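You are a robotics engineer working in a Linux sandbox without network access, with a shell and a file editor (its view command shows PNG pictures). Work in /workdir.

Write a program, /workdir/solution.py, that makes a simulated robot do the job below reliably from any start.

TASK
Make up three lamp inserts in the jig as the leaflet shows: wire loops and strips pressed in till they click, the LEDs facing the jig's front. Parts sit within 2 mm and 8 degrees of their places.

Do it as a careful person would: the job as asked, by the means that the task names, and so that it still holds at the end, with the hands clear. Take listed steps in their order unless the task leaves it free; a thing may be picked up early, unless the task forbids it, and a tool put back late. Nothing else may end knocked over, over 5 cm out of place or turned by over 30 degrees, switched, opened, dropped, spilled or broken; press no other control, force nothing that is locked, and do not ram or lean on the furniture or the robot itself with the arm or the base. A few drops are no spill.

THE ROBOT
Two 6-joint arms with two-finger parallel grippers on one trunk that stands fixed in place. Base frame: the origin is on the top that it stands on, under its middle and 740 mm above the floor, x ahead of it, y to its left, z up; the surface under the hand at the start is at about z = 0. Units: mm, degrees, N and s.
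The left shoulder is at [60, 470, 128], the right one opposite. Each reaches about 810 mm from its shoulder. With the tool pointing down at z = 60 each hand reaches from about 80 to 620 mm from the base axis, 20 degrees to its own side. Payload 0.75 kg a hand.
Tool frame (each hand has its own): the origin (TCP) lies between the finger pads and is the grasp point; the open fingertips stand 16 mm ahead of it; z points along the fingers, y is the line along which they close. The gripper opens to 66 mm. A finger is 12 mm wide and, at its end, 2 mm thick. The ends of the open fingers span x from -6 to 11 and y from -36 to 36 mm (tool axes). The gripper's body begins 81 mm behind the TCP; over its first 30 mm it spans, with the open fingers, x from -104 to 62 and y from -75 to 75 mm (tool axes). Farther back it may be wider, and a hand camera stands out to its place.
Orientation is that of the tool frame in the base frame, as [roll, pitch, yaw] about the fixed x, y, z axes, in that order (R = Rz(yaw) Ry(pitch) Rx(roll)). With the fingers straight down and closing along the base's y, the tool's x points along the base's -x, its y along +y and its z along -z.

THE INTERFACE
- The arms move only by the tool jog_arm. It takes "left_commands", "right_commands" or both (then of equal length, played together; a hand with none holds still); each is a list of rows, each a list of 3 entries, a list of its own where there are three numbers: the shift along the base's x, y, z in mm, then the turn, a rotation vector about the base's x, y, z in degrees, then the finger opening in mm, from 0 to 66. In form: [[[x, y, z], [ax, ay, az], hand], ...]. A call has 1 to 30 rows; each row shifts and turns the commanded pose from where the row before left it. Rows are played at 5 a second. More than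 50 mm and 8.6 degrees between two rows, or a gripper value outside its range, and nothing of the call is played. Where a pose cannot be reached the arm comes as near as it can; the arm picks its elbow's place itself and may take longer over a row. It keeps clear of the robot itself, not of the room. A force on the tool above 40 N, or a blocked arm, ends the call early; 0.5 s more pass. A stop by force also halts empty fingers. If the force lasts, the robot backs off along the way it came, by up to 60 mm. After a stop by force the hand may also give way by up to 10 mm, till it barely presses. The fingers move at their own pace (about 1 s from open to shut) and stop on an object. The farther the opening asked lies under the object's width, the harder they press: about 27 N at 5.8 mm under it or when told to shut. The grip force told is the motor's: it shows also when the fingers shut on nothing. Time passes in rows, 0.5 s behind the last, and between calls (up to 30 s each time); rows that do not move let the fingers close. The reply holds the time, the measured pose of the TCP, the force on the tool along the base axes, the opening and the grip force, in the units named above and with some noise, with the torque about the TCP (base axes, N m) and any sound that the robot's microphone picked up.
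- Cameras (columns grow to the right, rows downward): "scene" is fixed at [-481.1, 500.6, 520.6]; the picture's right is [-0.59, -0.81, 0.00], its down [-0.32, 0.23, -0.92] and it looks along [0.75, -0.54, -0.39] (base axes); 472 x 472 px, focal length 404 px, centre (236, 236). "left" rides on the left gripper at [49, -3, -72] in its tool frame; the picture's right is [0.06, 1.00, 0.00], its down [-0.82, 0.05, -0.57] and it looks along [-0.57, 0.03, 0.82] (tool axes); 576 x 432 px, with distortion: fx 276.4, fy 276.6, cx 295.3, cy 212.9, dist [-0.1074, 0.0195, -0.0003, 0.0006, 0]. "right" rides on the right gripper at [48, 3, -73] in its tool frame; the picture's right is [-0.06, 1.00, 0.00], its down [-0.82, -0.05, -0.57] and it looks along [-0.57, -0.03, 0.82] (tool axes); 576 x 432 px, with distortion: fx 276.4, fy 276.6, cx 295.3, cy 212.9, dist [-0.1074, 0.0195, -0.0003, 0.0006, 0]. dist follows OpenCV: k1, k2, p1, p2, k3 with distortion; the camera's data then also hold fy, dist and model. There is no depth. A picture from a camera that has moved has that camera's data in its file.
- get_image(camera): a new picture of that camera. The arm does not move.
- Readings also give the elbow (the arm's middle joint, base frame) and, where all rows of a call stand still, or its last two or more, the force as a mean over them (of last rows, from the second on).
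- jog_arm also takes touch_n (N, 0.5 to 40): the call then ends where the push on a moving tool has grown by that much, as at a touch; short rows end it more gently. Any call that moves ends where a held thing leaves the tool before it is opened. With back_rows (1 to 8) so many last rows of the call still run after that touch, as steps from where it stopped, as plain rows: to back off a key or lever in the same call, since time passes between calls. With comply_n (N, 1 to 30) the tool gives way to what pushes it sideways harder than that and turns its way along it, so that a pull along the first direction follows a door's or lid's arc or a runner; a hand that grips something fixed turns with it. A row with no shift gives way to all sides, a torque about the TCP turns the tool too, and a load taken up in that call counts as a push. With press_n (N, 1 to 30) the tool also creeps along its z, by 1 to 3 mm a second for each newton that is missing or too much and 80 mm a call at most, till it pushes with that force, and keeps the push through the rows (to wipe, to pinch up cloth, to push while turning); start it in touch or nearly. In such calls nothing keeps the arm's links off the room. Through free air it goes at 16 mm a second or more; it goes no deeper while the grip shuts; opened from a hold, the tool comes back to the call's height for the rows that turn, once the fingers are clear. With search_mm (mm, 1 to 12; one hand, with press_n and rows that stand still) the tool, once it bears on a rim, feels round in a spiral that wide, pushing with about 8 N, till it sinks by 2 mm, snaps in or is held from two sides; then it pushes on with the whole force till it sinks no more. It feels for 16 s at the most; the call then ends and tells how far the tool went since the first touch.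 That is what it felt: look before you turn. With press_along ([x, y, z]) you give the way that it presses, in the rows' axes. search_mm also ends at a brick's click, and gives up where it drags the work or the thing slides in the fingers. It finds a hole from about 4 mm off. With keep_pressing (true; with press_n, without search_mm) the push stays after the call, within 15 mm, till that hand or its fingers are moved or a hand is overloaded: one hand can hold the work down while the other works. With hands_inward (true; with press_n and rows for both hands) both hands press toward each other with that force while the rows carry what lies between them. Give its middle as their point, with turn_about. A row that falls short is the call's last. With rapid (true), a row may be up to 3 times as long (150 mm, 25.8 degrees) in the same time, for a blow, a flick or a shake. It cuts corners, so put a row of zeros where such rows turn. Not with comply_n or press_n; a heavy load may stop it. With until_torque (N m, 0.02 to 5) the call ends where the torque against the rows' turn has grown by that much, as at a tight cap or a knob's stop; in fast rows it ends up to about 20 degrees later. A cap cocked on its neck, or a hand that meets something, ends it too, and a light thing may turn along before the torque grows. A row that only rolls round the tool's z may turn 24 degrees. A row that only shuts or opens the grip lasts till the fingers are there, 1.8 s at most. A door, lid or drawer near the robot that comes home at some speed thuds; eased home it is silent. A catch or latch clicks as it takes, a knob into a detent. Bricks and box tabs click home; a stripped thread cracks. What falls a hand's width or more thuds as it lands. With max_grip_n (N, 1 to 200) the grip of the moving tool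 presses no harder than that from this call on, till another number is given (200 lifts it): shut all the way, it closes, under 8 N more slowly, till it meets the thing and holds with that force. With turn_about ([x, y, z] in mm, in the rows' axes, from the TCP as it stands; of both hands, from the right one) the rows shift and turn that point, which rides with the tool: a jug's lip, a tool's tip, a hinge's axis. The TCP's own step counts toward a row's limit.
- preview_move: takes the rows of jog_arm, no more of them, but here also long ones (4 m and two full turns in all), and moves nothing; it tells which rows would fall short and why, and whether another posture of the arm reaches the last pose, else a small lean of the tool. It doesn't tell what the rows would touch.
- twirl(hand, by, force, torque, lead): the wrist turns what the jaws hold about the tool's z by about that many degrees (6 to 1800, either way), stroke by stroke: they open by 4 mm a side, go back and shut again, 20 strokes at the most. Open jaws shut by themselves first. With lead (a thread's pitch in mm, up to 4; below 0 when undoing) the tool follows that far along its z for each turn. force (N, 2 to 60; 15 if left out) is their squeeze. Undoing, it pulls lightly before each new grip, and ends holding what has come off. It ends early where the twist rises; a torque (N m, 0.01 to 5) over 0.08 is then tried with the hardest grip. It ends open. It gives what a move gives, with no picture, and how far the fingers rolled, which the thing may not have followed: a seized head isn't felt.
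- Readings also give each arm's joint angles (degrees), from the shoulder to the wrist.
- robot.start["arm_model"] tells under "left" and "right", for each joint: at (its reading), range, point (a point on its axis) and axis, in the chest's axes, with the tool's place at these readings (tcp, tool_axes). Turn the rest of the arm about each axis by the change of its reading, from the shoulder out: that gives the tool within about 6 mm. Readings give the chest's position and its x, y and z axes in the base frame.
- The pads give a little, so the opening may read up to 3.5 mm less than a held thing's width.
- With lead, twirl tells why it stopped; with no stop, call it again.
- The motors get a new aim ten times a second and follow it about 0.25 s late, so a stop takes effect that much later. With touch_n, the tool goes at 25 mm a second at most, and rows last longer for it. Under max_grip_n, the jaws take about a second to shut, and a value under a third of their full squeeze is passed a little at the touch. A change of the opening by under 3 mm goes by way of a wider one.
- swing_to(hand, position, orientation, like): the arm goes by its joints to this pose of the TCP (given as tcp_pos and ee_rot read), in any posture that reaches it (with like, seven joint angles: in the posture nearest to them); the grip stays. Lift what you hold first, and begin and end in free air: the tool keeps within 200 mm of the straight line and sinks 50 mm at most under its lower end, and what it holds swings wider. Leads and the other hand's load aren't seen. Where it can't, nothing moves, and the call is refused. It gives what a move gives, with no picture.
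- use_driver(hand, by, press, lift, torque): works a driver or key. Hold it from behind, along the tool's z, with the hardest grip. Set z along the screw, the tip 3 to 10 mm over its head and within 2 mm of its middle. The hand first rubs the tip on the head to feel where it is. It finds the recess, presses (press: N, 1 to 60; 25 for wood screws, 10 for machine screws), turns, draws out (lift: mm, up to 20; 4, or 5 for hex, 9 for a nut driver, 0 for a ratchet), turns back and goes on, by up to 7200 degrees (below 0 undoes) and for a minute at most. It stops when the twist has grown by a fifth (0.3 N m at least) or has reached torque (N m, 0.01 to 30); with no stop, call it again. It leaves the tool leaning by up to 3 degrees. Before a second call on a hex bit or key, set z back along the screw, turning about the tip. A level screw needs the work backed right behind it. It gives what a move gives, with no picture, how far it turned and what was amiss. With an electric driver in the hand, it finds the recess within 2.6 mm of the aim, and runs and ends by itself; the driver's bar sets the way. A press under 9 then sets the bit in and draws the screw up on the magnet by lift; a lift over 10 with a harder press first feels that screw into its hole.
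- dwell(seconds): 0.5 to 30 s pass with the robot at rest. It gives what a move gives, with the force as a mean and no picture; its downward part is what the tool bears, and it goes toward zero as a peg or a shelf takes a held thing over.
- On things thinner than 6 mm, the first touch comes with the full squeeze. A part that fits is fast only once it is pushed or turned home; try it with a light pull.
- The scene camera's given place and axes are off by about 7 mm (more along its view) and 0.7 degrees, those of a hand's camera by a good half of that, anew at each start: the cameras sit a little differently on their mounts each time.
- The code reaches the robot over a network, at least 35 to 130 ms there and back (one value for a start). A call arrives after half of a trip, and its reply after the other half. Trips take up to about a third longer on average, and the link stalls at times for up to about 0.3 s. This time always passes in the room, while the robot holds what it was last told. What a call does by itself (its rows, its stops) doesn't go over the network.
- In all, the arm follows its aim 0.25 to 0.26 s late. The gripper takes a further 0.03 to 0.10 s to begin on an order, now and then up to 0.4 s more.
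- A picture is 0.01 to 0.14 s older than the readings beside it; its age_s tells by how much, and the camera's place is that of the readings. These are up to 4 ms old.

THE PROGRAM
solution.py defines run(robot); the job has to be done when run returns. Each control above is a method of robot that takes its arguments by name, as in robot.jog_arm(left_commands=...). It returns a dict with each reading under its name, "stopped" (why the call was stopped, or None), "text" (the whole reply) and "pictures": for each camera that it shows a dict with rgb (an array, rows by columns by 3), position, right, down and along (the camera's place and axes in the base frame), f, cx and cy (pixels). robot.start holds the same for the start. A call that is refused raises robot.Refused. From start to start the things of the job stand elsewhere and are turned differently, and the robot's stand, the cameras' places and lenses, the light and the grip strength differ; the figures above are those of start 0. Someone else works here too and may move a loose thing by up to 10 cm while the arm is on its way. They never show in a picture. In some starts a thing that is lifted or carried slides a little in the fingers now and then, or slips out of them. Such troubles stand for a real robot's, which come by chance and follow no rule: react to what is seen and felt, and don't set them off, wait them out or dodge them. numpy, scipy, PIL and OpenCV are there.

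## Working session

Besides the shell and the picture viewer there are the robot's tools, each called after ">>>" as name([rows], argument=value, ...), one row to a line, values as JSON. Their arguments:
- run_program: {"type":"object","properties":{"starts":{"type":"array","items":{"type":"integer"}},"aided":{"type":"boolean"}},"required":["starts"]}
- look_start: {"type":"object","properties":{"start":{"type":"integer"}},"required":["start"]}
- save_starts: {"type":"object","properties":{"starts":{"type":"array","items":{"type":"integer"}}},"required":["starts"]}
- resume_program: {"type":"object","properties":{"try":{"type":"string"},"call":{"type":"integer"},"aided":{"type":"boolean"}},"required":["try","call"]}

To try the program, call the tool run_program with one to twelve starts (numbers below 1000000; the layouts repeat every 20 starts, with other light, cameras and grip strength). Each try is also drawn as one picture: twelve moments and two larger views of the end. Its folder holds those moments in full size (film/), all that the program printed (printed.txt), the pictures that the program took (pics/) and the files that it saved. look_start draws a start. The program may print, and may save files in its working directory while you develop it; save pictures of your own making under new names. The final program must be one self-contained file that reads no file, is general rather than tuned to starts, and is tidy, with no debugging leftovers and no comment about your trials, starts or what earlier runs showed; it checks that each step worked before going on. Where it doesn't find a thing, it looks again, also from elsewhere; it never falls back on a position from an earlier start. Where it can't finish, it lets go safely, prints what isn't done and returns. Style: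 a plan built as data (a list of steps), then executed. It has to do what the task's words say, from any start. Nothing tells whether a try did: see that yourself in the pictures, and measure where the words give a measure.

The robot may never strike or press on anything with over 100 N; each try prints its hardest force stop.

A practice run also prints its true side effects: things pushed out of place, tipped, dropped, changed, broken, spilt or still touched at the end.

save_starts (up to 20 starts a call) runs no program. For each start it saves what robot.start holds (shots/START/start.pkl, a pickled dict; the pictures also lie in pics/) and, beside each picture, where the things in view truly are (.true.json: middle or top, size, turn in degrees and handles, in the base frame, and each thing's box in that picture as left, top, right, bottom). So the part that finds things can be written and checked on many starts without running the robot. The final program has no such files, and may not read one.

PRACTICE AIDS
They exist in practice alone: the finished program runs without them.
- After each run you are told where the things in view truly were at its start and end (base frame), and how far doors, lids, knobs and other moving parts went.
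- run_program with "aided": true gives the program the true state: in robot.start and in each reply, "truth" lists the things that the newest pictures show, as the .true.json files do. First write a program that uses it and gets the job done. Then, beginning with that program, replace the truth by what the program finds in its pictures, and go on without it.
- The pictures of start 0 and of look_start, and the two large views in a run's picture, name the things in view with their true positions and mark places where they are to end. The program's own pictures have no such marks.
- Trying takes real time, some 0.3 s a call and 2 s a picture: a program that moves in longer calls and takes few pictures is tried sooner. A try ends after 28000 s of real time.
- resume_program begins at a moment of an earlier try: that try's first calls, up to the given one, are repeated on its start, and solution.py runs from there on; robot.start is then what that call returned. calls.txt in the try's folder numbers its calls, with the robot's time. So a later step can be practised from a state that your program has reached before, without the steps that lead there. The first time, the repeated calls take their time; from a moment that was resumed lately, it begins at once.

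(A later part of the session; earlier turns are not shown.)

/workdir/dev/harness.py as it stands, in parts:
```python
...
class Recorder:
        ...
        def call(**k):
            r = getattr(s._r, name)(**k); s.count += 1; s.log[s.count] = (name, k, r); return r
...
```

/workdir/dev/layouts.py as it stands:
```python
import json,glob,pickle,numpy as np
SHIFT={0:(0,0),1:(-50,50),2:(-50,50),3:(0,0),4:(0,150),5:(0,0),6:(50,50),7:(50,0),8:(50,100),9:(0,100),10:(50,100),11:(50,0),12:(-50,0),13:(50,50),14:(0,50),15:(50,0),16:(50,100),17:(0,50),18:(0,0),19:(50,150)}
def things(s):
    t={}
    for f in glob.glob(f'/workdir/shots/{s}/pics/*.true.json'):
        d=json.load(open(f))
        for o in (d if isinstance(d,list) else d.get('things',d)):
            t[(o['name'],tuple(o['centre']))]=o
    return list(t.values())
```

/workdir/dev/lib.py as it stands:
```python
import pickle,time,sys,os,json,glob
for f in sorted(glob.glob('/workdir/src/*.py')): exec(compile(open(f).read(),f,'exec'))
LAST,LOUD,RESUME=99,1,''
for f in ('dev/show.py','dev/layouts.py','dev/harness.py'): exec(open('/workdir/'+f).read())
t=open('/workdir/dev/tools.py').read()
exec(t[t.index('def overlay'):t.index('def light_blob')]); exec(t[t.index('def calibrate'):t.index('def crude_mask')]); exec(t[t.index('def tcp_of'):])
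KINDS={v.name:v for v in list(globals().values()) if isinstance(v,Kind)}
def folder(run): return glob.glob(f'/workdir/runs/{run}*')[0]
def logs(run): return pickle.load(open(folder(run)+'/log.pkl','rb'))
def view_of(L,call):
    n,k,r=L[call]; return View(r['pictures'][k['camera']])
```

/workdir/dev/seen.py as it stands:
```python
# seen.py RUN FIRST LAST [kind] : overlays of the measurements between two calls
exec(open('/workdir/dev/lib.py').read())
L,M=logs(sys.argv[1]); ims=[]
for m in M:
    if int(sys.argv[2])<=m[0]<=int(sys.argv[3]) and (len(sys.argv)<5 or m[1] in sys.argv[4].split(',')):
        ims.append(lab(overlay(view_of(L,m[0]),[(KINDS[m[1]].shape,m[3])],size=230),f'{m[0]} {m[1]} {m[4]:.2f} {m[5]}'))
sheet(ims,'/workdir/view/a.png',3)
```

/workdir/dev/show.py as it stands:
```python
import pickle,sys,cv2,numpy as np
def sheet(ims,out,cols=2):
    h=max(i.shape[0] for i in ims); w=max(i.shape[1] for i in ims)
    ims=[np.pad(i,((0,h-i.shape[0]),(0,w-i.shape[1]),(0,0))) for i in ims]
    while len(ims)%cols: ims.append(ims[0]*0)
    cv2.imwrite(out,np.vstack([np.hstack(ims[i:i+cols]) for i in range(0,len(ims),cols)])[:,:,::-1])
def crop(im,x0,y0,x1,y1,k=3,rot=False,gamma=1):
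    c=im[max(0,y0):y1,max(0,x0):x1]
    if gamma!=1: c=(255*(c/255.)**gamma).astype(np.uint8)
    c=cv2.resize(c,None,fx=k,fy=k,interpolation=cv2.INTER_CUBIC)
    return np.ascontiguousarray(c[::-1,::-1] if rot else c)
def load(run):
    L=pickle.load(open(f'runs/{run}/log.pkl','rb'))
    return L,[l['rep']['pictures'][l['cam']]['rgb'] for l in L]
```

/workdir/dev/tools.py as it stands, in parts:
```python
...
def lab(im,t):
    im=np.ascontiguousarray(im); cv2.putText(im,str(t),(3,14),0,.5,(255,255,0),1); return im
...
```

>>> run_program(starts=[0,1,7,19])

```text
start 0: the program ran to its end; ended at 403 s after 308 calls; force stops 0; side effects: ins strip1 is still touched; picture: runs/019_start0/film.png
truly, at the start (base frame, mm): switch cap middle [193.0, 202.0, 11.0], turned -19.0 degrees; switch cap middle [97.0, 8.0, 11.0], turned 22.0 degrees; switch cap middle [232.0, 391.0, 11.0], turned -173.0 degrees; wire loop middle [239.0, -229.0, 24.0], turned -90.0 degrees; light strip middle [367.0, 348.0, 156.0], turned 180.0 degrees; wire loop middle [291.0, -229.0, 24.0], turned -90.0 degrees; light strip middle [367.0, 290.0, 156.0], turned 180.0 degrees; wire loop middle [291.0, -274.0, 24.0], turned -90.0 degrees; wire loop middle [291.0, -321.0, 24.0], turned -90.0 degrees; light strip middle [367.0, 232.0, 156.0], turned 180.0 degrees; led stick middle [357.0, -532.0, 44.0], turned -90.0 degrees; insert leaflet middle [498.0, -73.0, 133.0], turned -74.0 degrees; battery middle [313.0, -532.0, 35.0], turned -90.0 degrees; led stick middle [357.0, -580.0, 44.0], turned -90.0 degrees; battery middle [313.0, -580.0, 35.0], turned -90.0 degrees; white knob middle [220.0, -510.0, 8.0], turned -90.0 degrees
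truly, at the end (base frame, mm): switch cap middle [267.0, -90.0, 23.0], turned -179.0 degrees; switch cap middle [267.0, 0.0, 23.0], turned -178.0 degrees; switch cap middle [267.0, 90.0, 23.0], turned -178.0 degrees; wire loop middle [255.0, 90.0, 28.0], turned 2.0 degrees; light strip middle [201.0, -97.0, 134.0], turned 153.0 degrees; wire loop middle [279.0, 91.0, 28.0], turned 2.0 degrees; wire loop middle [257.0, -90.0, 28.0], turned -2.0 degrees; light strip middle [367.0, 290.0, 156.0], turned 180.0 degrees; wire loop middle [281.0, -90.0, 28.0], turned 3.0 degrees; wire loop middle [258.0, -1.0, 28.0], turned 3.0 degrees; light strip middle [367.0, 232.0, 156.0], turned 180.0 degrees; insert leaflet middle [498.0, -73.0, 133.0], turned -74.0 degrees; white knob middle [220.0, -510.0, 8.0], turned -90.0 degrees; battery middle [313.0, -532.0, 35.0], turned -90.0 degrees; led stick middle [357.0, -532.0, 44.0], turned -90.0 degrees
[0] == 0 survey () wall 0
[16] == 1 fit_cap (0,) wall 55
[47] == 2 fit_cap (2,) wall 130
[71] == 3 fit_cap (1,) wall 181
[95] == 4 fit_loop (2, -1) wall 240
[139] == 5 fit_loop (2, 1) wall 350
[185] == 6 fit_loop (1, -1) wall 454
[209] == 7 fit_loop (1, 1) wall 509
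[228] == 8 fit_loop (0, -1) wall 554
[247] == 9 fit_loop (0, 1) wall 597
[271] == 10 fit_strip (0,) wall 649
[308] Traceback (most recent call last):
  File "solution.py", line 1653, in run
    PLAN[n][0](BENCH, *PLAN[n][1:])
    ~~~~~~~~~~^^^^^^^^^^^^^^^^^^^^^
  File "solution.py", line 1598, in fit_strip
    fit(bench, STRIP, cap_in(bench, ring), pose((0, 0, TOWER_TOP - 14)))
    ~~~^^^^^^^^^^^^^^^^^^^^^^^^^^^^^^^^^^^^^^^^^^^^^^^^^^^^^^^^^^^^^^^^^
  File "solution.py", line 1582, in fit
    put_in(bench, arm, part, grasp, holder, seat)
    ~~~~~~^^^^^^^^^^^^^^^^^^^^^^^^^^^^^^^^^^^^^^^
  File "solution.py", line 1565, in put_in
    insertion.run()
    ~~~~~~~~~~~~~^^
  File "solution.py", line 1554, in run
    done = self.press(aside)
  File "solution.py", line 1541, in press
    arm.push(arm.steps_for(move, self.point, HOVERING), np.r_[sideways, -force], self.point)
    ~~~~~~~~^^^^^^^^^^^^^^^^^^^^^^^^^^^^^^^^^^^^^^^^^^^^^^^^^^^^^^^^^^^^^^^^^^^^^^^^^^^^^^^^
  File "solution.py", line 946, in push
    self.send([self.read + self.droop + steps + np.sign(steps) * self.play + bearing])
    ~~~~~~~~~^^^^^^^^^^^^^^^^^^^^^^^^^^^^^^^^^^^^^^^^^^^^^^^^^^^^^^^^^^^^^^^^^^^^^^^^^
  File "solution.py", line 865, in send
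    self.take(reply)
    ~~~~~~~~~^^^^^^^
  File "solution.py", line 846, in take
    raise Trouble(f"the {self.side} arm was stopped: {reply['stopped']}")
<run_path>.Trouble: the left arm was stopped: stopped in row 1 (left hand): the held thing left the tool; the commanded pose is now the measured one

calls 308 pics 61 wall 729 cpu 32

start 1: the program ran to its end; ended at 76 s after 49 calls; force stops 0; side effects: none; picture: runs/019_start1/film.png
truly, at the start (base frame, mm): switch cap middle [329.0, 74.0, 11.0], turned -2.0 degrees; switch cap middle [93.0, -14.0, 11.0], turned 83.0 degrees; switch cap middle [230.0, 325.0, 11.0], turned 64.0 degrees; wire loop middle [189.0, -179.0, 24.0], turned -90.0 degrees; wire loop middle [189.0, -224.0, 24.0], turned -90.0 degrees; light strip middle [317.0, 398.0, 156.0], turned 180.0 degrees; wire loop middle [189.0, -269.0, 24.0], turned -90.0 degrees; wire loop middle [241.0, -179.0, 24.0], turned -90.0 degrees; light strip middle [317.0, 340.0, 156.0], turned 180.0 degrees; wire loop middle [241.0, -224.0, 24.0], turned -90.0 degrees; wire loop middle [241.0, -271.0, 24.0], turned -90.0 degrees; light strip middle [317.0, 282.0, 156.0], turned 180.0 degrees; led stick middle [307.0, -482.0, 44.0], turned -90.0 degrees; battery middle [263.0, -482.0, 35.0], turned -90.0 degrees; led stick middle [307.0, -530.0, 44.0], turned -90.0 degrees; battery middle [263.0, -530.0, 35.0], turned -90.0 degrees
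truly, at the end (base frame, mm): switch cap middle [217.0, -40.0, 23.0], turned -179.0 degrees; switch cap middle [33.0, -68.0, 11.0], turned 79.0 degrees; switch cap middle [230.0, 325.0, 11.0], turned 64.0 degrees; wire loop middle [189.0, -179.0, 24.0], turned -90.0 degrees; wire loop middle [189.0, -224.0, 24.0], turned -90.0 degrees; light strip middle [317.0, 398.0, 156.0], turned 180.0 degrees; wire loop middle [189.0, -269.0, 24.0], turned -90.0 degrees; wire loop middle [241.0, -179.0, 24.0], turned -90.0 degrees; light strip middle [317.0, 340.0, 156.0], turned 180.0 degrees; wire loop middle [241.0, -224.0, 24.0], turned -90.0 degrees; wire loop middle [241.0, -271.0, 24.0], turned -90.0 degrees; light strip middle [317.0, 282.0, 156.0], turned 180.0 degrees; insert leaflet middle [485.0, -47.0, 133.0], turned -94.0 degrees; battery middle [263.0, -482.0, 35.0], turned -90.0 degrees; battery middle [263.0, -530.0, 35.0], turned -90.0 degrees
[0] == 0 survey () wall 0
[16] == 1 fit_cap (0,) wall 56
[47] == 2 fit_cap (2,) wall 132
[49] Traceback (most recent call last):
  File "solution.py", line 1653, in run
    PLAN[n][0](BENCH, *PLAN[n][1:])
    ~~~~~~~~~~^^^^^^^^^^^^^^^^^^^^^
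  File "solution.py", line 1586, in fit_cap
    fit(bench, CAP, bench.all(RING)[ring], np.eye(4))
    ~~~^^^^^^^^^^^^^^^^^^^^^^^^^^^^^^^^^^^^^^^^^^^^^^
  File "solution.py", line 1581, in fit
    pick_up(bench, arm, part, grasp)
    ~~~~~~~^^^^^^^^^^^^^^^^^^^^^^^^^
  File "solution.py", line 1460, in pick_up
    raise Trouble(f"the {part.kind.name} isn't where it was")
<run_path>.Trouble: the cap isn't where it was

calls 49 pics 14 wall 138 cpu 10

start 7: the program ran to its end; ended at 75 s after 45 calls; force stops 0; side effects: none; picture: runs/019_start7/film.png
truly, at the start (base frame, mm): switch cap middle [338.0, 368.0, 11.0], turned -137.0 degrees; switch cap middle [107.0, 269.0, 11.0], turned -2.0 degrees; switch cap middle [190.0, 153.0, 11.0], turned -69.0 degrees; wire loop middle [289.0, -229.0, 24.0], turned -90.0 degrees; light strip middle [417.0, 348.0, 156.0], turned 180.0 degrees; wire loop middle [341.0, -229.0, 24.0], turned -90.0 degrees; light strip middle [417.0, 290.0, 156.0], turned -180.0 degrees; wire loop middle [341.0, -274.0, 24.0], turned -90.0 degrees; light strip middle [417.0, 232.0, 156.0], turned -180.0 degrees; led stick middle [407.0, -532.0, 44.0], turned -90.0 degrees; battery middle [363.0, -532.0, 35.0], turned -90.0 degrees; led stick middle [407.0, -580.0, 44.0], turned -90.0 degrees; battery middle [363.0, -580.0, 35.0], turned -90.0 degrees; insert leaflet middle [547.0, -47.0, 133.0], turned -89.0 degrees; led stick middle [407.0, -628.0, 44.0], turned -90.0 degrees; battery middle [363.0, -628.0, 35.0], turned -90.0 degrees
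truly, at the end (base frame, mm): switch cap middle [353.0, 447.0, 11.0], turned -137.0 degrees; switch cap middle [107.0, 269.0, 11.0], turned -2.0 degrees; switch cap middle [317.0, -90.0, 23.0], turned -179.0 degrees; light strip middle [417.0, 348.0, 156.0], turned 180.0 degrees; light strip middle [417.0, 290.0, 156.0], turned -180.0 degrees; light strip middle [417.0, 232.0, 156.0], turned -180.0 degrees; insert leaflet middle [547.0, -47.0, 133.0], turned -89.0 degrees; led stick middle [407.0, -532.0, 44.0], turned -90.0 degrees; battery middle [363.0, -532.0, 35.0], turned -90.0 degrees; led stick middle [407.0, -580.0, 44.0], turned -90.0 degrees; battery middle [363.0, -580.0, 35.0], turned -90.0 degrees
[0] == 0 survey () wall 0
[16] == 1 fit_cap (0,) wall 56
[42] == 2 fit_cap (2,) wall 118
[45] Traceback (most recent call last):
  File "solution.py", line 1653, in run
    PLAN[n][0](BENCH, *PLAN[n][1:])
    ~~~~~~~~~~^^^^^^^^^^^^^^^^^^^^^
  File "solution.py", line 1586, in fit_cap
    fit(bench, CAP, bench.all(RING)[ring], np.eye(4))
    ~~~^^^^^^^^^^^^^^^^^^^^^^^^^^^^^^^^^^^^^^^^^^^^^^
  File "solution.py", line 1581, in fit
    pick_up(bench, arm, part, grasp)
    ~~~~~~~^^^^^^^^^^^^^^^^^^^^^^^^^
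  File "solution.py", line 1460, in pick_up
    raise Trouble(f"the {part.kind.name} isn't where it was")
<run_path>.Trouble: the cap isn't where it was

calls 45 pics 12 wall 132 cpu 11

start 19: the program ran to its end; ended at 317 s after 248 calls; force stops 0; side effects: ins strip1 is still touched; picture: runs/019_start19/film.png
truly, at the start (base frame, mm): switch cap middle [180.0, 257.0, 11.0], turned 104.0 degrees; switch cap middle [296.0, 370.0, 11.0], turned -103.0 degrees; switch cap middle [213.0, 420.0, 11.0], turned -174.0 degrees; wire loop middle [289.0, -79.0, 24.0], turned -90.0 degrees; wire loop middle [289.0, -124.0, 24.0], turned -90.0 degrees; light strip middle [417.0, 498.0, 156.0], turned 180.0 degrees; wire loop middle [289.0, -169.0, 24.0], turned -90.0 degrees; wire loop middle [341.0, -79.0, 24.0], turned -90.0 degrees; light strip middle [417.0, 440.0, 156.0], turned 180.0 degrees; wire loop middle [341.0, -124.0, 24.0], turned -90.0 degrees; wire loop middle [341.0, -171.0, 24.0], turned -90.0 degrees; light strip middle [417.0, 382.0, 156.0], turned 180.0 degrees; insert leaflet middle [544.0, 81.0, 133.0], turned -100.0 degrees; battery middle [363.0, -382.0, 35.0], turned -90.0 degrees; led stick middle [407.0, -382.0, 44.0], turned -90.0 degrees; white knob middle [270.0, -360.0, 8.0], turned -90.0 degrees
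truly, at the end (base frame, mm): switch cap middle [317.0, 60.0, 23.0], turned -179.0 degrees; switch cap middle [317.0, 150.0, 23.0], turned 180.0 degrees; switch cap middle [317.0, 240.0, 23.0], turned 180.0 degrees; wire loop middle [331.0, 240.0, 28.0], turned 3.0 degrees; wire loop middle [331.0, 150.0, 28.0], turned 1.0 degrees; light strip middle [312.0, 73.0, 158.0], turned -178.0 degrees; wire loop middle [331.0, 60.0, 28.0], turned -2.0 degrees; wire loop middle [307.0, 240.0, 28.0], turned -1.0 degrees; light strip middle [417.0, 440.0, 156.0], turned 180.0 degrees; wire loop middle [307.0, 150.0, 28.0], turned 0.0 degrees; wire loop middle [307.0, 60.0, 28.0], turned 3.0 degrees; light strip middle [417.0, 382.0, 156.0], turned 180.0 degrees; insert leaflet middle [544.0, 81.0, 133.0], turned -100.0 degrees; white knob middle [270.0, -360.0, 8.0], turned -90.0 degrees; battery middle [363.0, -382.0, 35.0], turned -90.0 degrees; led stick middle [407.0, -382.0, 44.0], turned -90.0 degrees
[0] == 0 survey () wall 0
[16] == 1 fit_cap (0,) wall 58
[36] == 2 fit_cap (2,) wall 108
[62] == 3 fit_cap (1,) wall 159
[83] == 4 fit_loop (2, -1) wall 201
[102] == 5 fit_loop (2, 1) wall 248
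[124] == 6 fit_loop (1, -1) wall 298
[146] == 7 fit_loop (1, 1) wall 356
[165] == 8 fit_loop (0, -1) wall 401
[192] == 9 fit_loop (0, 1) wall 456
[213] == 10 fit_strip (0,) wall 503
[248] Traceback (most recent call last):
  File "solution.py", line 1653, in run
    PLAN[n][0](BENCH, *PLAN[n][1:])
    ~~~~~~~~~~^^^^^^^^^^^^^^^^^^^^^
  File "solution.py", line 1598, in fit_strip
    fit(bench, STRIP, cap_in(bench, ring), pose((0, 0, TOWER_TOP - 14)))
    ~~~^^^^^^^^^^^^^^^^^^^^^^^^^^^^^^^^^^^^^^^^^^^^^^^^^^^^^^^^^^^^^^^^^
  File "solution.py", line 1582, in fit
    put_in(bench, arm, part, grasp, holder, seat)
    ~~~~~~^^^^^^^^^^^^^^^^^^^^^^^^^^^^^^^^^^^^^^^
  File "solution.py", line 1565, in put_in
    insertion.run()
    ~~~~~~~~~~~~~^^
  File "solution.py", line 1554, in run
    done = self.press(aside)
  File "solution.py", line 1541, in press
    arm.push(arm.steps_for(move, self.point, HOVERING), np.r_[sideways, -force], self.point)
    ~~~~~~~~^^^^^^^^^^^^^^^^^^^^^^^^^^^^^^^^^^^^^^^^^^^^^^^^^^^^^^^^^^^^^^^^^^^^^^^^^^^^^^^^
  File "solution.py", line 946, in push
    self.send([self.read + self.droop + steps + np.sign(steps) * self.play + bearing])
    ~~~~~~~~~^^^^^^^^^^^^^^^^^^^^^^^^^^^^^^^^^^^^^^^^^^^^^^^^^^^^^^^^^^^^^^^^^^^^^^^^^
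  File "solution.py", line 865, in send
    self.take(reply)
    ~~~~~~~~~^^^^^^^
  File "solution.py", line 846, in take
    raise Trouble(f"the {self.side} arm was stopped: {reply['stopped']}")
<run_path>.Trouble: the left arm was stopped: stopped in row 1 (left hand): the held thing left the tool; the commanded pose is now the measured one

calls 248 pics 57 wall 580 cpu 30
```

```bash
cd /workdir && for r in 019_start0 019_start19; do sed -n '/== 10/,/Traceback/p' runs/$r/notes.txt | grep -v "dq \[\|    step\|heard None" | cut -c1-210; done; python3 dev/seen.py 019_start19 214 248
```

```text
[271] == 10 fit_strip (0,) wall 649
[271] chosen strip 0.02 left [362.59 343.34  11.99] 60 1.80 [-0.   -9.53 64.16]
[273]   see strip rack True 0.69 inn [ 2.54  7.02  1.75  0.65 -0.68 -0.14] prior [7.66 4.53 5.71 1.09 1.41 1.36] noise [0.31 1.56 0.6  0.49 0.53 0.41]
[273]   see strip True 0.73 inn [-0.42  0.45 -0.06  1.15 -0.58 -1.41] prior [0.83 1.41 0.65 1.64 1.1  2.03] noise [0.73 6.68 1.42 9.15 0.84 6.69]
[274]    settled [ 0.4   0.05  0.32  0.06 -0.29 -0.36] 6
[275]   see strip rack True 0.78 inn [-0.85  0.87 -0.09  0.26 -0.04 -0.33] prior [0.52 1.23 0.61 0.34 0.42 0.35] noise [0.28 1.26 0.47 0.42 0.49 0.38]
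[275]   see strip True 0.81 inn [ 0.39  0.34 -0.36  0.3  -0.76  0.2 ] prior [0.42 0.95 0.45 1.28 0.64 1.88] noise [ 6.4   5.95  0.75  6.09  0.77 72.8 ]
[280]    settled [ 0.08  0.18  0.58 -0.19  0.02 -0.05] 2
[281] shut 0.40 26.80 [-0.06 -0.01  0.58  0.19 -0.02 -0.05] [-0.13  0.09  0.56  0.27  0.02 -0.04]
[282] vantage 160.00 27.74 31.40 50.00 0.00 12.00 [30.] [ 85.24  -2.72 133.68 -72.44  41.31 109.96]
[285]   see cap False 0.00 inn [0. 0. 0. 0. 0. 0.] prior [4.67 3.45 4.26 0.81 0.98 1.41] noise [100.   102.85 104.05 103.11 103.11 103.11]
[285]   see strip True 0.86 inn [-0.23 -0.1  -2.18 -0.5  -0.08 -0.2 ] prior [0.62 2.59 1.2  2.5  0.64 0.64] noise [ 5.98  2.51  0.66  3.05  0.69 68.05]
[286]   see cap True 0.52 inn [ 1.89 -0.95  1.3  -0.06 -0.68  1.13] prior [4.38 5.02 4.42 1.14 1.11 1.51] noise [0.98 0.6  0.77 0.81 0.89 0.85]
[286]   see strip True 0.49 inn [-5.51  6.57  3.46  1.15 -0.25  1.63] prior [4.48 3.72 4.28 2.   0.93 1.22] noise [2.48 1.21 0.81 1.49 2.97 3.04]
[288]    settled [ 0.79 -0.32  1.24 -0.67  0.31  0.42] 3
[289]   see cap False 0.00 inn [0. 0. 0. 0. 0. 0.] prior [1.95 1.48 1.12 0.6  0.88 1.06] noise [100.   102.93 102.57 103.11 103.11 103.11]
[289]   see strip True 0.85 inn [-0.05  3.47  2.55  1.6  -0.26 -0.16] prior [0.19 1.3  0.64 1.13 0.26 0.62] noise [ 4.77  1.35  0.67  2.01  0.69 54.5 ]
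[290]   see cap True 0.57 inn [0.29 0.18 0.4  0.34 0.07 0.8 ] prior [0.76 0.53 0.66 0.54 0.55 0.69] noise [0.99 0.58 0.79 0.74 0.83 0.86]
[290]   see strip True 0.45 inn [ 0.49 -0.6   0.04 -1.3  -0.14  1.17] prior [1.71 1.11 0.99 0.87 0.8  1.05] noise [1.72 1.07 1.15 1.39 2.37 3.76]
[293]    settled [ 0.19 -0.44  0.96 -0.32 -0.63 -0.03] 5
[294] press 0 [ -0.07  -0.38 -12.04  -0.28  -0.45   0.14] False [-3.4, 5.3, 1.6]
[295] press 3 [ -0.05  -0.4  -12.13  -0.3   -0.37   0.21] False [-3.4, 6.1, 2.9]
[296] press 3 [-0.47  0.08 -8.8  -0.37  0.09  0.52] False [0.3, 0.0, 1.4]
[297] press 3 [-1.04 -1.14 -3.17 -0.93  0.79  1.12] False [-1.9, 2.5, 3.0]
[298] press 6 [-1.49 -0.88 -3.09 -0.9   1.24  1.4 ] False [-2.0, 5.3, 6.6]
[299] press 9 [-1.84 -1.13 -2.96 -1.36  2.68  2.68] False [-3.6, 4.8, 9.7]
[300] press 12 [-2.32 -1.28 -2.63 -1.83  4.46  4.04] False [-0.8, -0.2, 12.2]
[301] press 15 [-2.84 -1.7  -2.47 -2.55  6.99  5.98] False [-3.4, 2.6, 16.3]
[302] press 15 [-3.59 -2.91 -1.64 -3.46  9.84  8.36] False [-2.7, 3.4, 19.2]
[303] press 15 [-5.61 -7.43  7.3  -5.19 12.42 10.64] False [-2.0, 1.7, 13.7]
[304] press 15 [ -6.58 -10.23   8.55  -6.32  14.41  12.48] False [-2.6, 3.9, 16.5]
[305] press 15 [ -9.16 -13.69  11.2   -7.56  16.52  14.13] False [-2.4, 3.7, 15.3]
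[306] press 15 [-11.8  -17.06  13.35  -8.56  17.9   15.39] False [-2.3, 3.7, 16.4]
[307] press 15 [-13.71 -23.38  22.7  -10.31  19.32  17.15] False [-0.5, 0.7, 3.0]
[308] Traceback (most recent call last):
[213] == 10 fit_strip (0,) wall 503
[213] chosen strip 0.02 left [415.29 498.54  11.96] 60 1.80 [-0.   -9.53 64.16]
[215]   see strip rack True 0.75 inn [1.27 8.84 0.28 0.81 0.05 0.44] prior [7.06 5.44 5.75 1.17 1.47 1.31] noise [0.29 1.42 0.56 0.46 0.57 0.4 ]
[215]   see strip True 0.85 inn [ 0.02 -0.12 -1.2   4.9  -1.34  0.03] prior [0.83 1.38 0.69 1.65 1.11 2.03] noise [ 4.    3.17  1.2   4.59  0.77 45.79]
[216]    settled [ 0.77  0.88 -0.56  0.42 -0.16 -0.  ] 6
[217]   see strip rack True 0.89 inn [-0.37  1.1  -0.5   0.31  0.11 -0.13] prior [0.44 1.11 0.58 0.35 0.45 0.33] noise [0.24 1.05 0.39 0.41 0.45 0.38]
[217]   see strip True 0.88 inn [ 0.12  0.18 -0.4   0.24 -0.39  0.44] prior [0.36 0.82 0.44 1.08 0.62 1.95] noise [0.63 4.6  0.65 4.54 0.73 6.87]
[219]    settled [ 0.78  0.02 -0.45  0.57 -0.   -0.21] 5
[220] shut 0.40 33.10 [-0.79 -0.58 -0.41 -0.57 -0.01 -0.2 ] [ 0.37 -0.79 -0.6  -0.63 -0.63 -0.07]
[221] vantage 160.00 28.14 27.19 50.00 0.00 12.00 [30.] [ 79.28  22.92  96.11 -61.17  41.51  90.43]
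[224]   see cap False 0.00 inn [0. 0. 0. 0. 0. 0.] prior [4.02 3.71 3.65 0.86 0.98 1.42] noise [100.   102.55 103.93 103.11 103.11 103.11]
[224]   see strip True 0.69 inn [-0.34 -2.77 -3.75 -2.05  0.1  -0.14] prior [0.63 2.62 1.2  2.5  0.64 0.64] noise [ 2.79  3.03  0.67  3.48  0.69 31.72]
[225]   see cap True 0.61 inn [ 1.62 -0.71  0.17 -0.5  -0.55 -1.81] prior [4.25 4.88 4.9  1.14 0.99 1.44] noise [1.08 0.6  0.83 0.78 0.87 0.8 ]
[225]   see strip False 0.03 inn [ 0.93  5.57 -4.47 -0.83 -1.01 -1.25] prior [3.87 3.99 3.69 2.14 0.91 1.21] noise [11.2   5.48  1.89  5.87 12.8  23.53]
[228]    settled [ 0.01  0.11 -1.53 -0.31  0.02 -0.39] 2
[229]   see cap False 0.00 inn [0. 0. 0. 0. 0. 0.] prior [3.89 3.61 3.59 0.8  0.92 1.16] noise [100.   102.56 102.48 103.11 103.11 103.11]
[229]   see strip True 0.69 inn [ 0.04 -0.37 -0.75  0.14 -0.25 -0.14] prior [0.19 2.12 0.67 2.15 0.26 0.63] noise [ 2.02  3.29  0.74  3.8   0.68 22.94]
[230]   see cap True 0.64 inn [-0.24  0.03 -0.33  0.26  0.29 -0.63] prior [0.91 0.56 0.77 0.55 0.55 0.67] noise [0.98 0.57 0.79 0.74 0.81 0.81]
[230]   see strip False 0.07 inn [-0.4  12.86  0.94  0.67 -0.48 -1.52] prior [3.82 3.84 3.67 2.01 0.89 1.19] noise [ 3.88  2.02  2.49  4.23 10.06 10.99]
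[231]    settled [-0.1   0.02 -0.64 -0.46  0.23 -0.28] 7
[232] press 0 [  0.65  -0.3  -11.73  -0.66  -0.17  -0.44] False [-2.3, 1.7, 2.2]
[233] press 0 [ 0.8  -0.7  -9.62 -0.83 -0.36 -0.44] False [-4.8, 3.8, 1.9]
[234] press 0 [ 2.06 -0.25 -7.86 -0.83 -0.6  -0.18] False [-3.6, 1.1, 3.2]
[235] press 0 [ 2.76 -0.72 -5.65 -1.03 -0.91 -0.1 ] False [-5.1, 3.7, 1.4]
[236] press 0 [ 3.6  -0.37 -4.48 -0.98 -1.16 -0.04] False [-3.2, 0.1, 3.4]
[237] press 0 [ 3.51 -0.44 -3.28 -1.03 -1.23 -0.07] False [-2.4, 2.2, 1.9]
[238] press 0 [ 4.95 -1.   -0.51 -1.3  -1.77 -0.05] False [-3.3, 3.6, 2.0]
[239] press 3 [ 4.57 -0.51 -0.42 -1.14 -1.75 -0.08] False [-3.1, 1.5, 3.1]
[240] press 3 [ 4.92 -2.09  2.99 -1.83 -1.52  0.32] False [-1.6, 1.4, 4.4]
[241] press 3 [ 4.74 -2.95  4.21 -2.12 -1.09  0.68] False [-2.7, 2.4, 6.3]
[242] press 6 [ 4.2  -3.13  4.41 -2.18 -0.69  0.92] False [-2.1, 2.9, 7.6]
[243] press 6 [ 3.52 -4.33  5.42 -2.84  0.52  2.07] False [-2.9, 2.3, 10.0]
[244] press 9 [ 1.76 -5.31  5.7  -3.43  1.57  2.75] False [-1.8, 0.1, 10.6]
[245] press 12 [ 0.87 -7.03  5.92 -4.35  3.43  4.56] False [-2.7, 2.6, 15.6]
[246] press 12 [ -0.69 -10.99   6.55  -5.97   5.76   6.79] False [-2.5, 1.5, 19.0]
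[247] press 12 [ -1.66 -15.82   8.4   -7.93   8.04   9.47] False [-1.5, 0.6, 5.0]
[248] Traceback (most recent call last):
```

View /workdir/view/a.png

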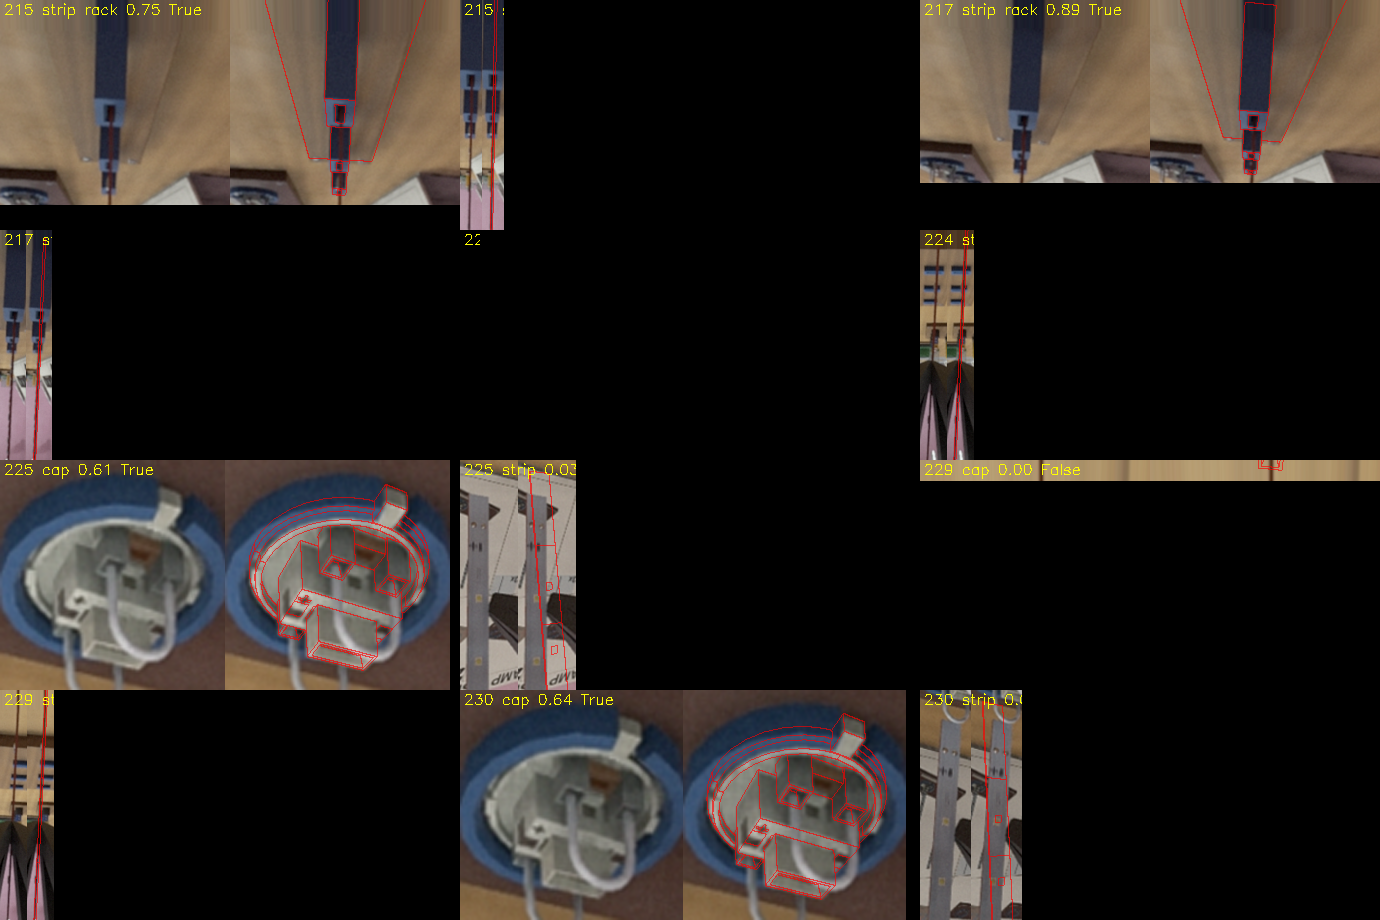

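```bash
cd /workdir && cat > dev/pics.py <<'E'
# pics.py RUN call,call.. [x0 y0 x1 y1 k] : raw pictures; several RUN:calls may be joined with +
exec(open('/workdir/dev/lib.py').read())
ims=[]
for part in sys.argv[1].split('+'):
    run,calls=part.split(':'); L,M=logs(run)
    for c in map(int,calls.split(',')):
        im=L[c][2]['pictures'][L[c][1]['camera']]['rgb']
        if len(sys.argv)>3: im=crop(im,*map(int,sys.argv[3:8]),gamma=.8)
        ims.append(lab(im.copy(),f'{run[-3:]} {c}'))
sheet(ims,'/workdir/view/a.png',int(sys.argv[2]))
E
python3 dev/pics.py 019_start19:229,230+019_start0:289,290 2
```

```text
(no output)
```

View /workdir/view/a.png

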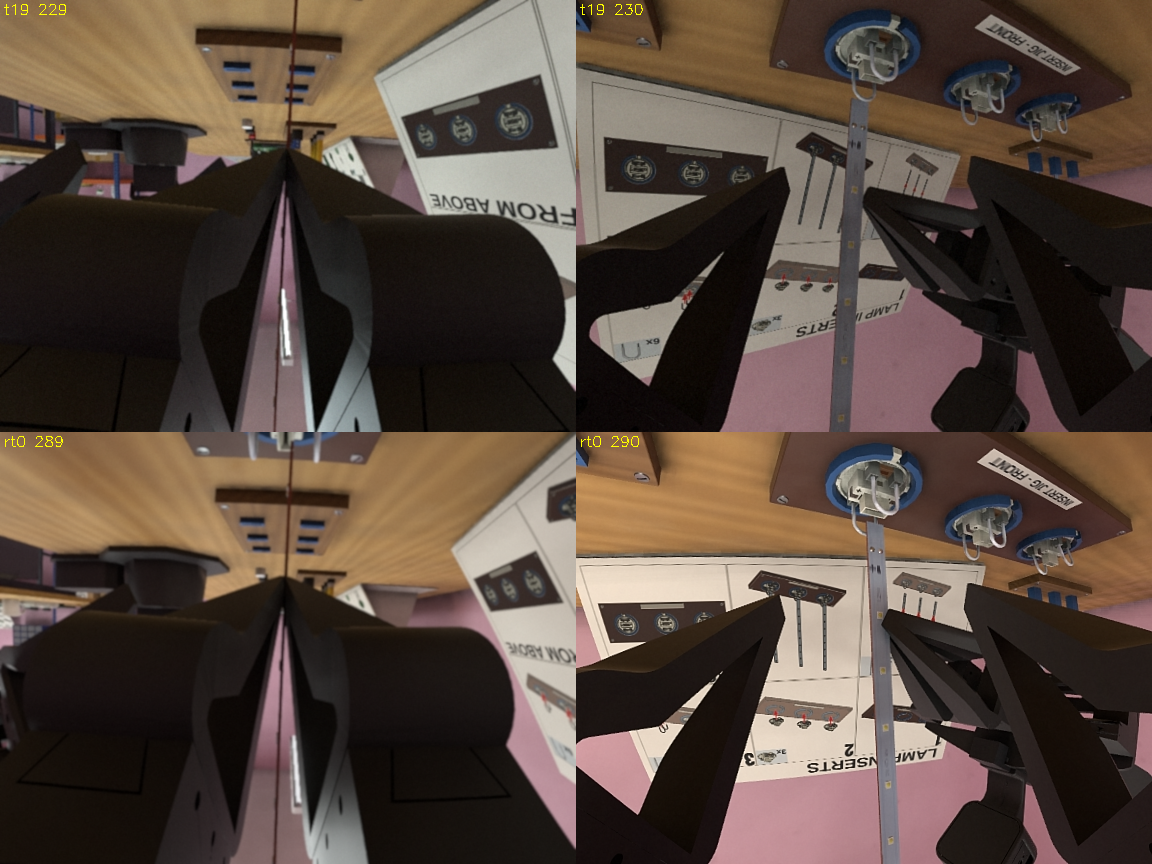

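```bash
cd /workdir && sed -n '/== 4/,/== 6/p' runs/019_start0/notes.txt | grep -v "dq \[\|    step\|heard None" | sed 's/ prior.*//' | cut -c1-130; grep -c . runs/019_start0/notes.txt; python3 - <<'E'
import json,glob
for o in json.load(open(glob.glob('/workdir/shots/19/pics/*right.true.json')[0])):
    if 'loop' in str(o): print(o)
E
```

```text
[95] == 4 fit_loop (2, -1) wall 240
[95] chosen loop 0.06 right [ 230.48 -321.2    11.98] 20 1.90 [ 0.    2.04 33.68]
[97]   see loop rack True 0.46 inn [-5.13 -3.57 -3.67  0.17  0.29  0.02]
[97]   see loop True 0.89 inn [-0.23 -0.05 -0.38  0.08  2.6   0.28]
[98]    settled [ 0.28  0.3   0.6   0.16 -0.25 -0.72] 6
[99]   see loop rack True 0.45 inn [-1.01  0.07  0.14  0.5  -0.05  0.3 ]
[99]   see loop True 0.86 inn [-0.17 -0.15 -0.08 -0.78  0.49 -0.75]
[100]    settled [ 0.51 -0.36  0.19  0.1   0.23  0.16] 6
[101] shut 1.40 27.30 [-0.33 -0.45  0.17  0.23 -0.1   0.17] [ 0.18 -0.78  1.31  0.12 -0.33  0.19]
[105]   see cap True 0.66 inn [-4.3   1.64 -2.59 -0.12  0.18  0.2 ]
[105]   see loop True 0.67 inn [ 0.1   2.18 -1.39  0.38 -0.   -0.14]
[107]    settled [ 0.14  0.06  2.68  0.29  0.45 -0.45] 3
[108]   see cap True 0.63 inn [ 0.5   0.4  -1.25 -0.28 -0.02  0.34]
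[108]   see loop True 0.70 inn [ 0.06  0.5   0.05  0.43  0.21 -0.12]
[108]    settled [-0.34 -0.3   1.12  0.29  0.5  -0.24] 8
[109] press 0 [-1.17 -0.32 -9.82  0.12  0.86 -0.33] False [0.2, 0.0, 2.7]
[110] press 3 [-0.97  0.16 -9.54  0.19  0.75 -0.31] False [-1.3, -2.1, 1.7]
[111] press 3 [ 6.36 -1.14 -7.09  0.11 -0.28 -0.4 ] False [3.5, 2.3, 2.4]
[112] press 3 [ 0.51  3.45 -4.03  1.18  1.42 -0.51] False [-3.9, -0.3, 2.5]
[113] press 3 [ 1.25  3.06 -1.45  1.33  1.45 -0.38] False [1.3, 2.5, 2.6]
[114] press 3 [ 1.77  4.58 -0.16  1.72  1.37 -0.47] False [1.1, 2.5, 5.3]
[115] press 6 [ 1.75  4.53 -0.15  1.69  1.39 -0.46] False [2.7, 5.1, 5.2]
[116] press 9 [ 2.07  4.47 -0.02  1.86  1.72 -0.66] False [0.3, 2.1, 7.9]
[117] press 12 [ 2.23  4.61  0.03  1.93  2.   -0.84] False [1.2, 7.3, 9.8]
[118] press 15 [ 2.45  5.51  0.19  2.39  2.62 -1.3 ] False [-0.5, 1.2, 12.5]
[119] press 18 [ 2.77  5.66  0.43  2.75  3.4  -1.85] False [1.6, 6.9, 13.6]
[121]   see cap True 0.64 inn [-0.08 -0.29  0.32 -0.16 -0.02  0.39]
[121]   see loop True 0.76 inn [-0.05 -0.15  0.18 -0.42  0.31 -0.05]
[124]    settled [ 0.64 -0.37 -1.52  0.42  1.45  0.26] 2
[125]   see cap True 0.65 inn [ 0.06  0.17  0.16 -0.15 -0.03  0.01]
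[125]   see loop True 0.69 inn [-0.01 -0.28  0.48 -1.28  0.08 -0.04]
[129]    settled [ 0.56 -0.12 -0.89  0.55  1.32  0.55] 4
[130] press 0 [ 1.16 -0.03 -6.64  0.48  1.4  -0.03] False [0.0, 0.6, 2.4]
[131] press 0 [-0.53 -1.06 -5.21  0.31  1.74  0.16] False [0.8, 3.2, 3.4]
[132] press 0 [-0.37  0.62 -3.44  0.76  1.74  0.06] False [-1.3, -3.7, 0.9]
[133] press 0 [-0.23  0.8  -2.33  0.87  1.69  0.05] False [-1.6, -4.7, 1.2]
[134] press 3 [-0.23  0.81 -2.24  0.88  1.69  0.05] False [-0.9, -1.7, 1.4]
[135] heard snap None
[135] press 3 [0.02 1.08 0.24 1.   1.65 0.05] True [0.5, 2.3, 6.9]
[136] heard pop None
[136] eased [-0.31  0.71 -0.15  0.89  1.71  0.07] [2.9, 5.2, -0.5]
[139]   see cap True 0.62 inn [-0.29 -0.62  0.73 -0.24  0.01  0.94]
[139]   see loop True 0.55 inn [ 1.84  0.33 -0.55 -1.22  2.92  1.72]
[139] seated [ 0.87  0.15 -0.24 -0.45  1.5   0.18]
[139] == 5 fit_loop (2, 1) wall 350
[139] chosen loop 0.02 right [ 228.87 -276.99   12.03] 15 1.90 [ 0.    0.62 33.8 ]
[141]   see loop rack True 0.56 inn [-0.2   0.35  0.27  0.26  0.15 -0.49]
[141]   see loop True 0.92 inn [-0.15 -0.08 -0.03  0.14  2.98  1.12]
[142]    settled [ 0.95  1.8  -0.05 -0.09  0.14 -0.05] 6
[143]   see loop rack True 0.73 inn [-0.3  -0.64  0.03  0.2  -0.05 -0.13]
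[143]   see loop True 0.85 inn [-0.24 -0.09 -0.14  0.1   0.37 -0.54]
[145]    settled [ 0.65  0.36  0.24 -0.91  0.16  0.03] 5
[146] shut 1.40 27.30 [ 0.08 -0.6   0.26  0.16  0.91  0.03] [ 0.09 -0.    0.26  0.32  1.06  0.45]
[149]   see cap True 0.61 inn [ 0.29 -0.27 -1.19 -0.18  0.64  1.3 ]
[149]   see loop True 0.79 inn [ 0.3   0.51  0.13 -0.91 -0.45 -0.22]
[151]    settled [ 0.11  0.51  1.56  0.31 -0.24  0.23] 3
[152]   see cap True 0.61 inn [-0.37  0.24 -0.66 -0.11 -0.05  0.15]
[152]   see loop True 0.85 inn [ 0.1   0.38  0.37 -0.21 -0.04 -0.18]
[152]    settled [ 0.45  0.26  0.58  0.31 -0.2   0.3 ] 8
[153] press 0 [  0.02  -0.76 -10.5   -0.14   0.11  -0.17] False [-0.8, -1.7, 2.4]
[154] press 0 [-0.4  -0.13 -9.76  0.07  0.25 -0.25] False [-1.2, -3.4, 0.7]
[155] press 3 [-0.63 -0.75 -9.82 -0.09  0.31 -0.24] False [0.8, 0.2, 1.6]
[156] press 3 [ 2.84  2.72 -5.62  0.87 -0.46 -0.7 ] False [-3.5, -7.9, 0.0]
[157] press 3 [-3.13  1.47 -2.76  0.64  1.09 -0.87] False [0.1, 3.3, 2.1]
[158] press 6 [-4.16  0.75 -2.82  0.42  1.22 -0.97] False [-2.8, -5.0, 3.7]
[159] press 9 [-4.13  0.87 -2.55  0.55  1.4  -1.12] False [-3.0, -6.6, 6.9]
[160] press 12 [-4.44  1.11 -2.44  0.73  1.81 -1.6 ] False [-1.9, -2.8, 11.6]
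[161] press 15 [-4.3   1.05 -2.28  0.8   2.   -1.73] False [0.9, 4.7, 14.1]
[162] press 15 [-4.06  1.47 -1.63  1.2   2.49 -2.12] False [-3.2, -4.5, 15.2]
[163] press 15 [-4.16  3.12  0.08  1.82  2.66 -2.33] False [-2.9, -6.2, 14.3]
[164] press 18 [-3.87  3.43 -0.11  2.03  3.01 -2.64] False [-2.3, -2.7, 13.2]
[166]   see cap True 0.57 inn [ 0.27  0.52 -0.41 -0.13 -0.15  0.72]
[166]   see loop True 0.34 inn [-0.13  0.52 -0.38 -0.4   0.16  0.05]
[170]    settled [ 0.27  0.77  0.47  1.66  1.37 -0.  ] 1
[171]   see cap True 0.59 inn [ 0.12 -0.48  0.38 -0.02  0.15  0.34]
[171]   see loop True 0.66 inn [-0.12 -0.64  0.38 -0.81  0.29  0.  ]
[178]    settled [-0.11 -0.23 -0.78  1.2   1.29  0.77] 1
[179] press 0 [-0.06 -0.03 -3.71  1.47  1.23  0.31] False [-3.1, -9.1, 0.5]
[180] press 0 [-0.11 -1.26 -1.83  1.28  1.26  0.16] False [-3.0, -7.0, 1.0]
[181] heard snap None
[181] press 0 [ 0.17 -1.06 -0.75  1.38  1.17 -0.01] True [-4.3, -13.4, 2.7]
[182] heard pop None
[182] eased [-0.09 -0.86 -0.9   1.51  1.21 -0.04] [-0.8, -3.9, -1.7]
[185]   see cap True 0.53 inn [-0.23  0.02  0.53  0.03  0.23 -0.41]
[185]   see loop True 0.53 inn [-1.59  0.77 -0.43 -1.23 -2.5   3.2 ]
[185] seated [-0.8   0.33 -0.19 -0.6  -1.33  2.07]
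[185] == 6 fit_loop (1, -1) wall 454
692
```

```bash
cd /workdir && python3 dev/pics.py 019_start0:286,290 1 230 0 520 150 4
```

```text
(no output)
```

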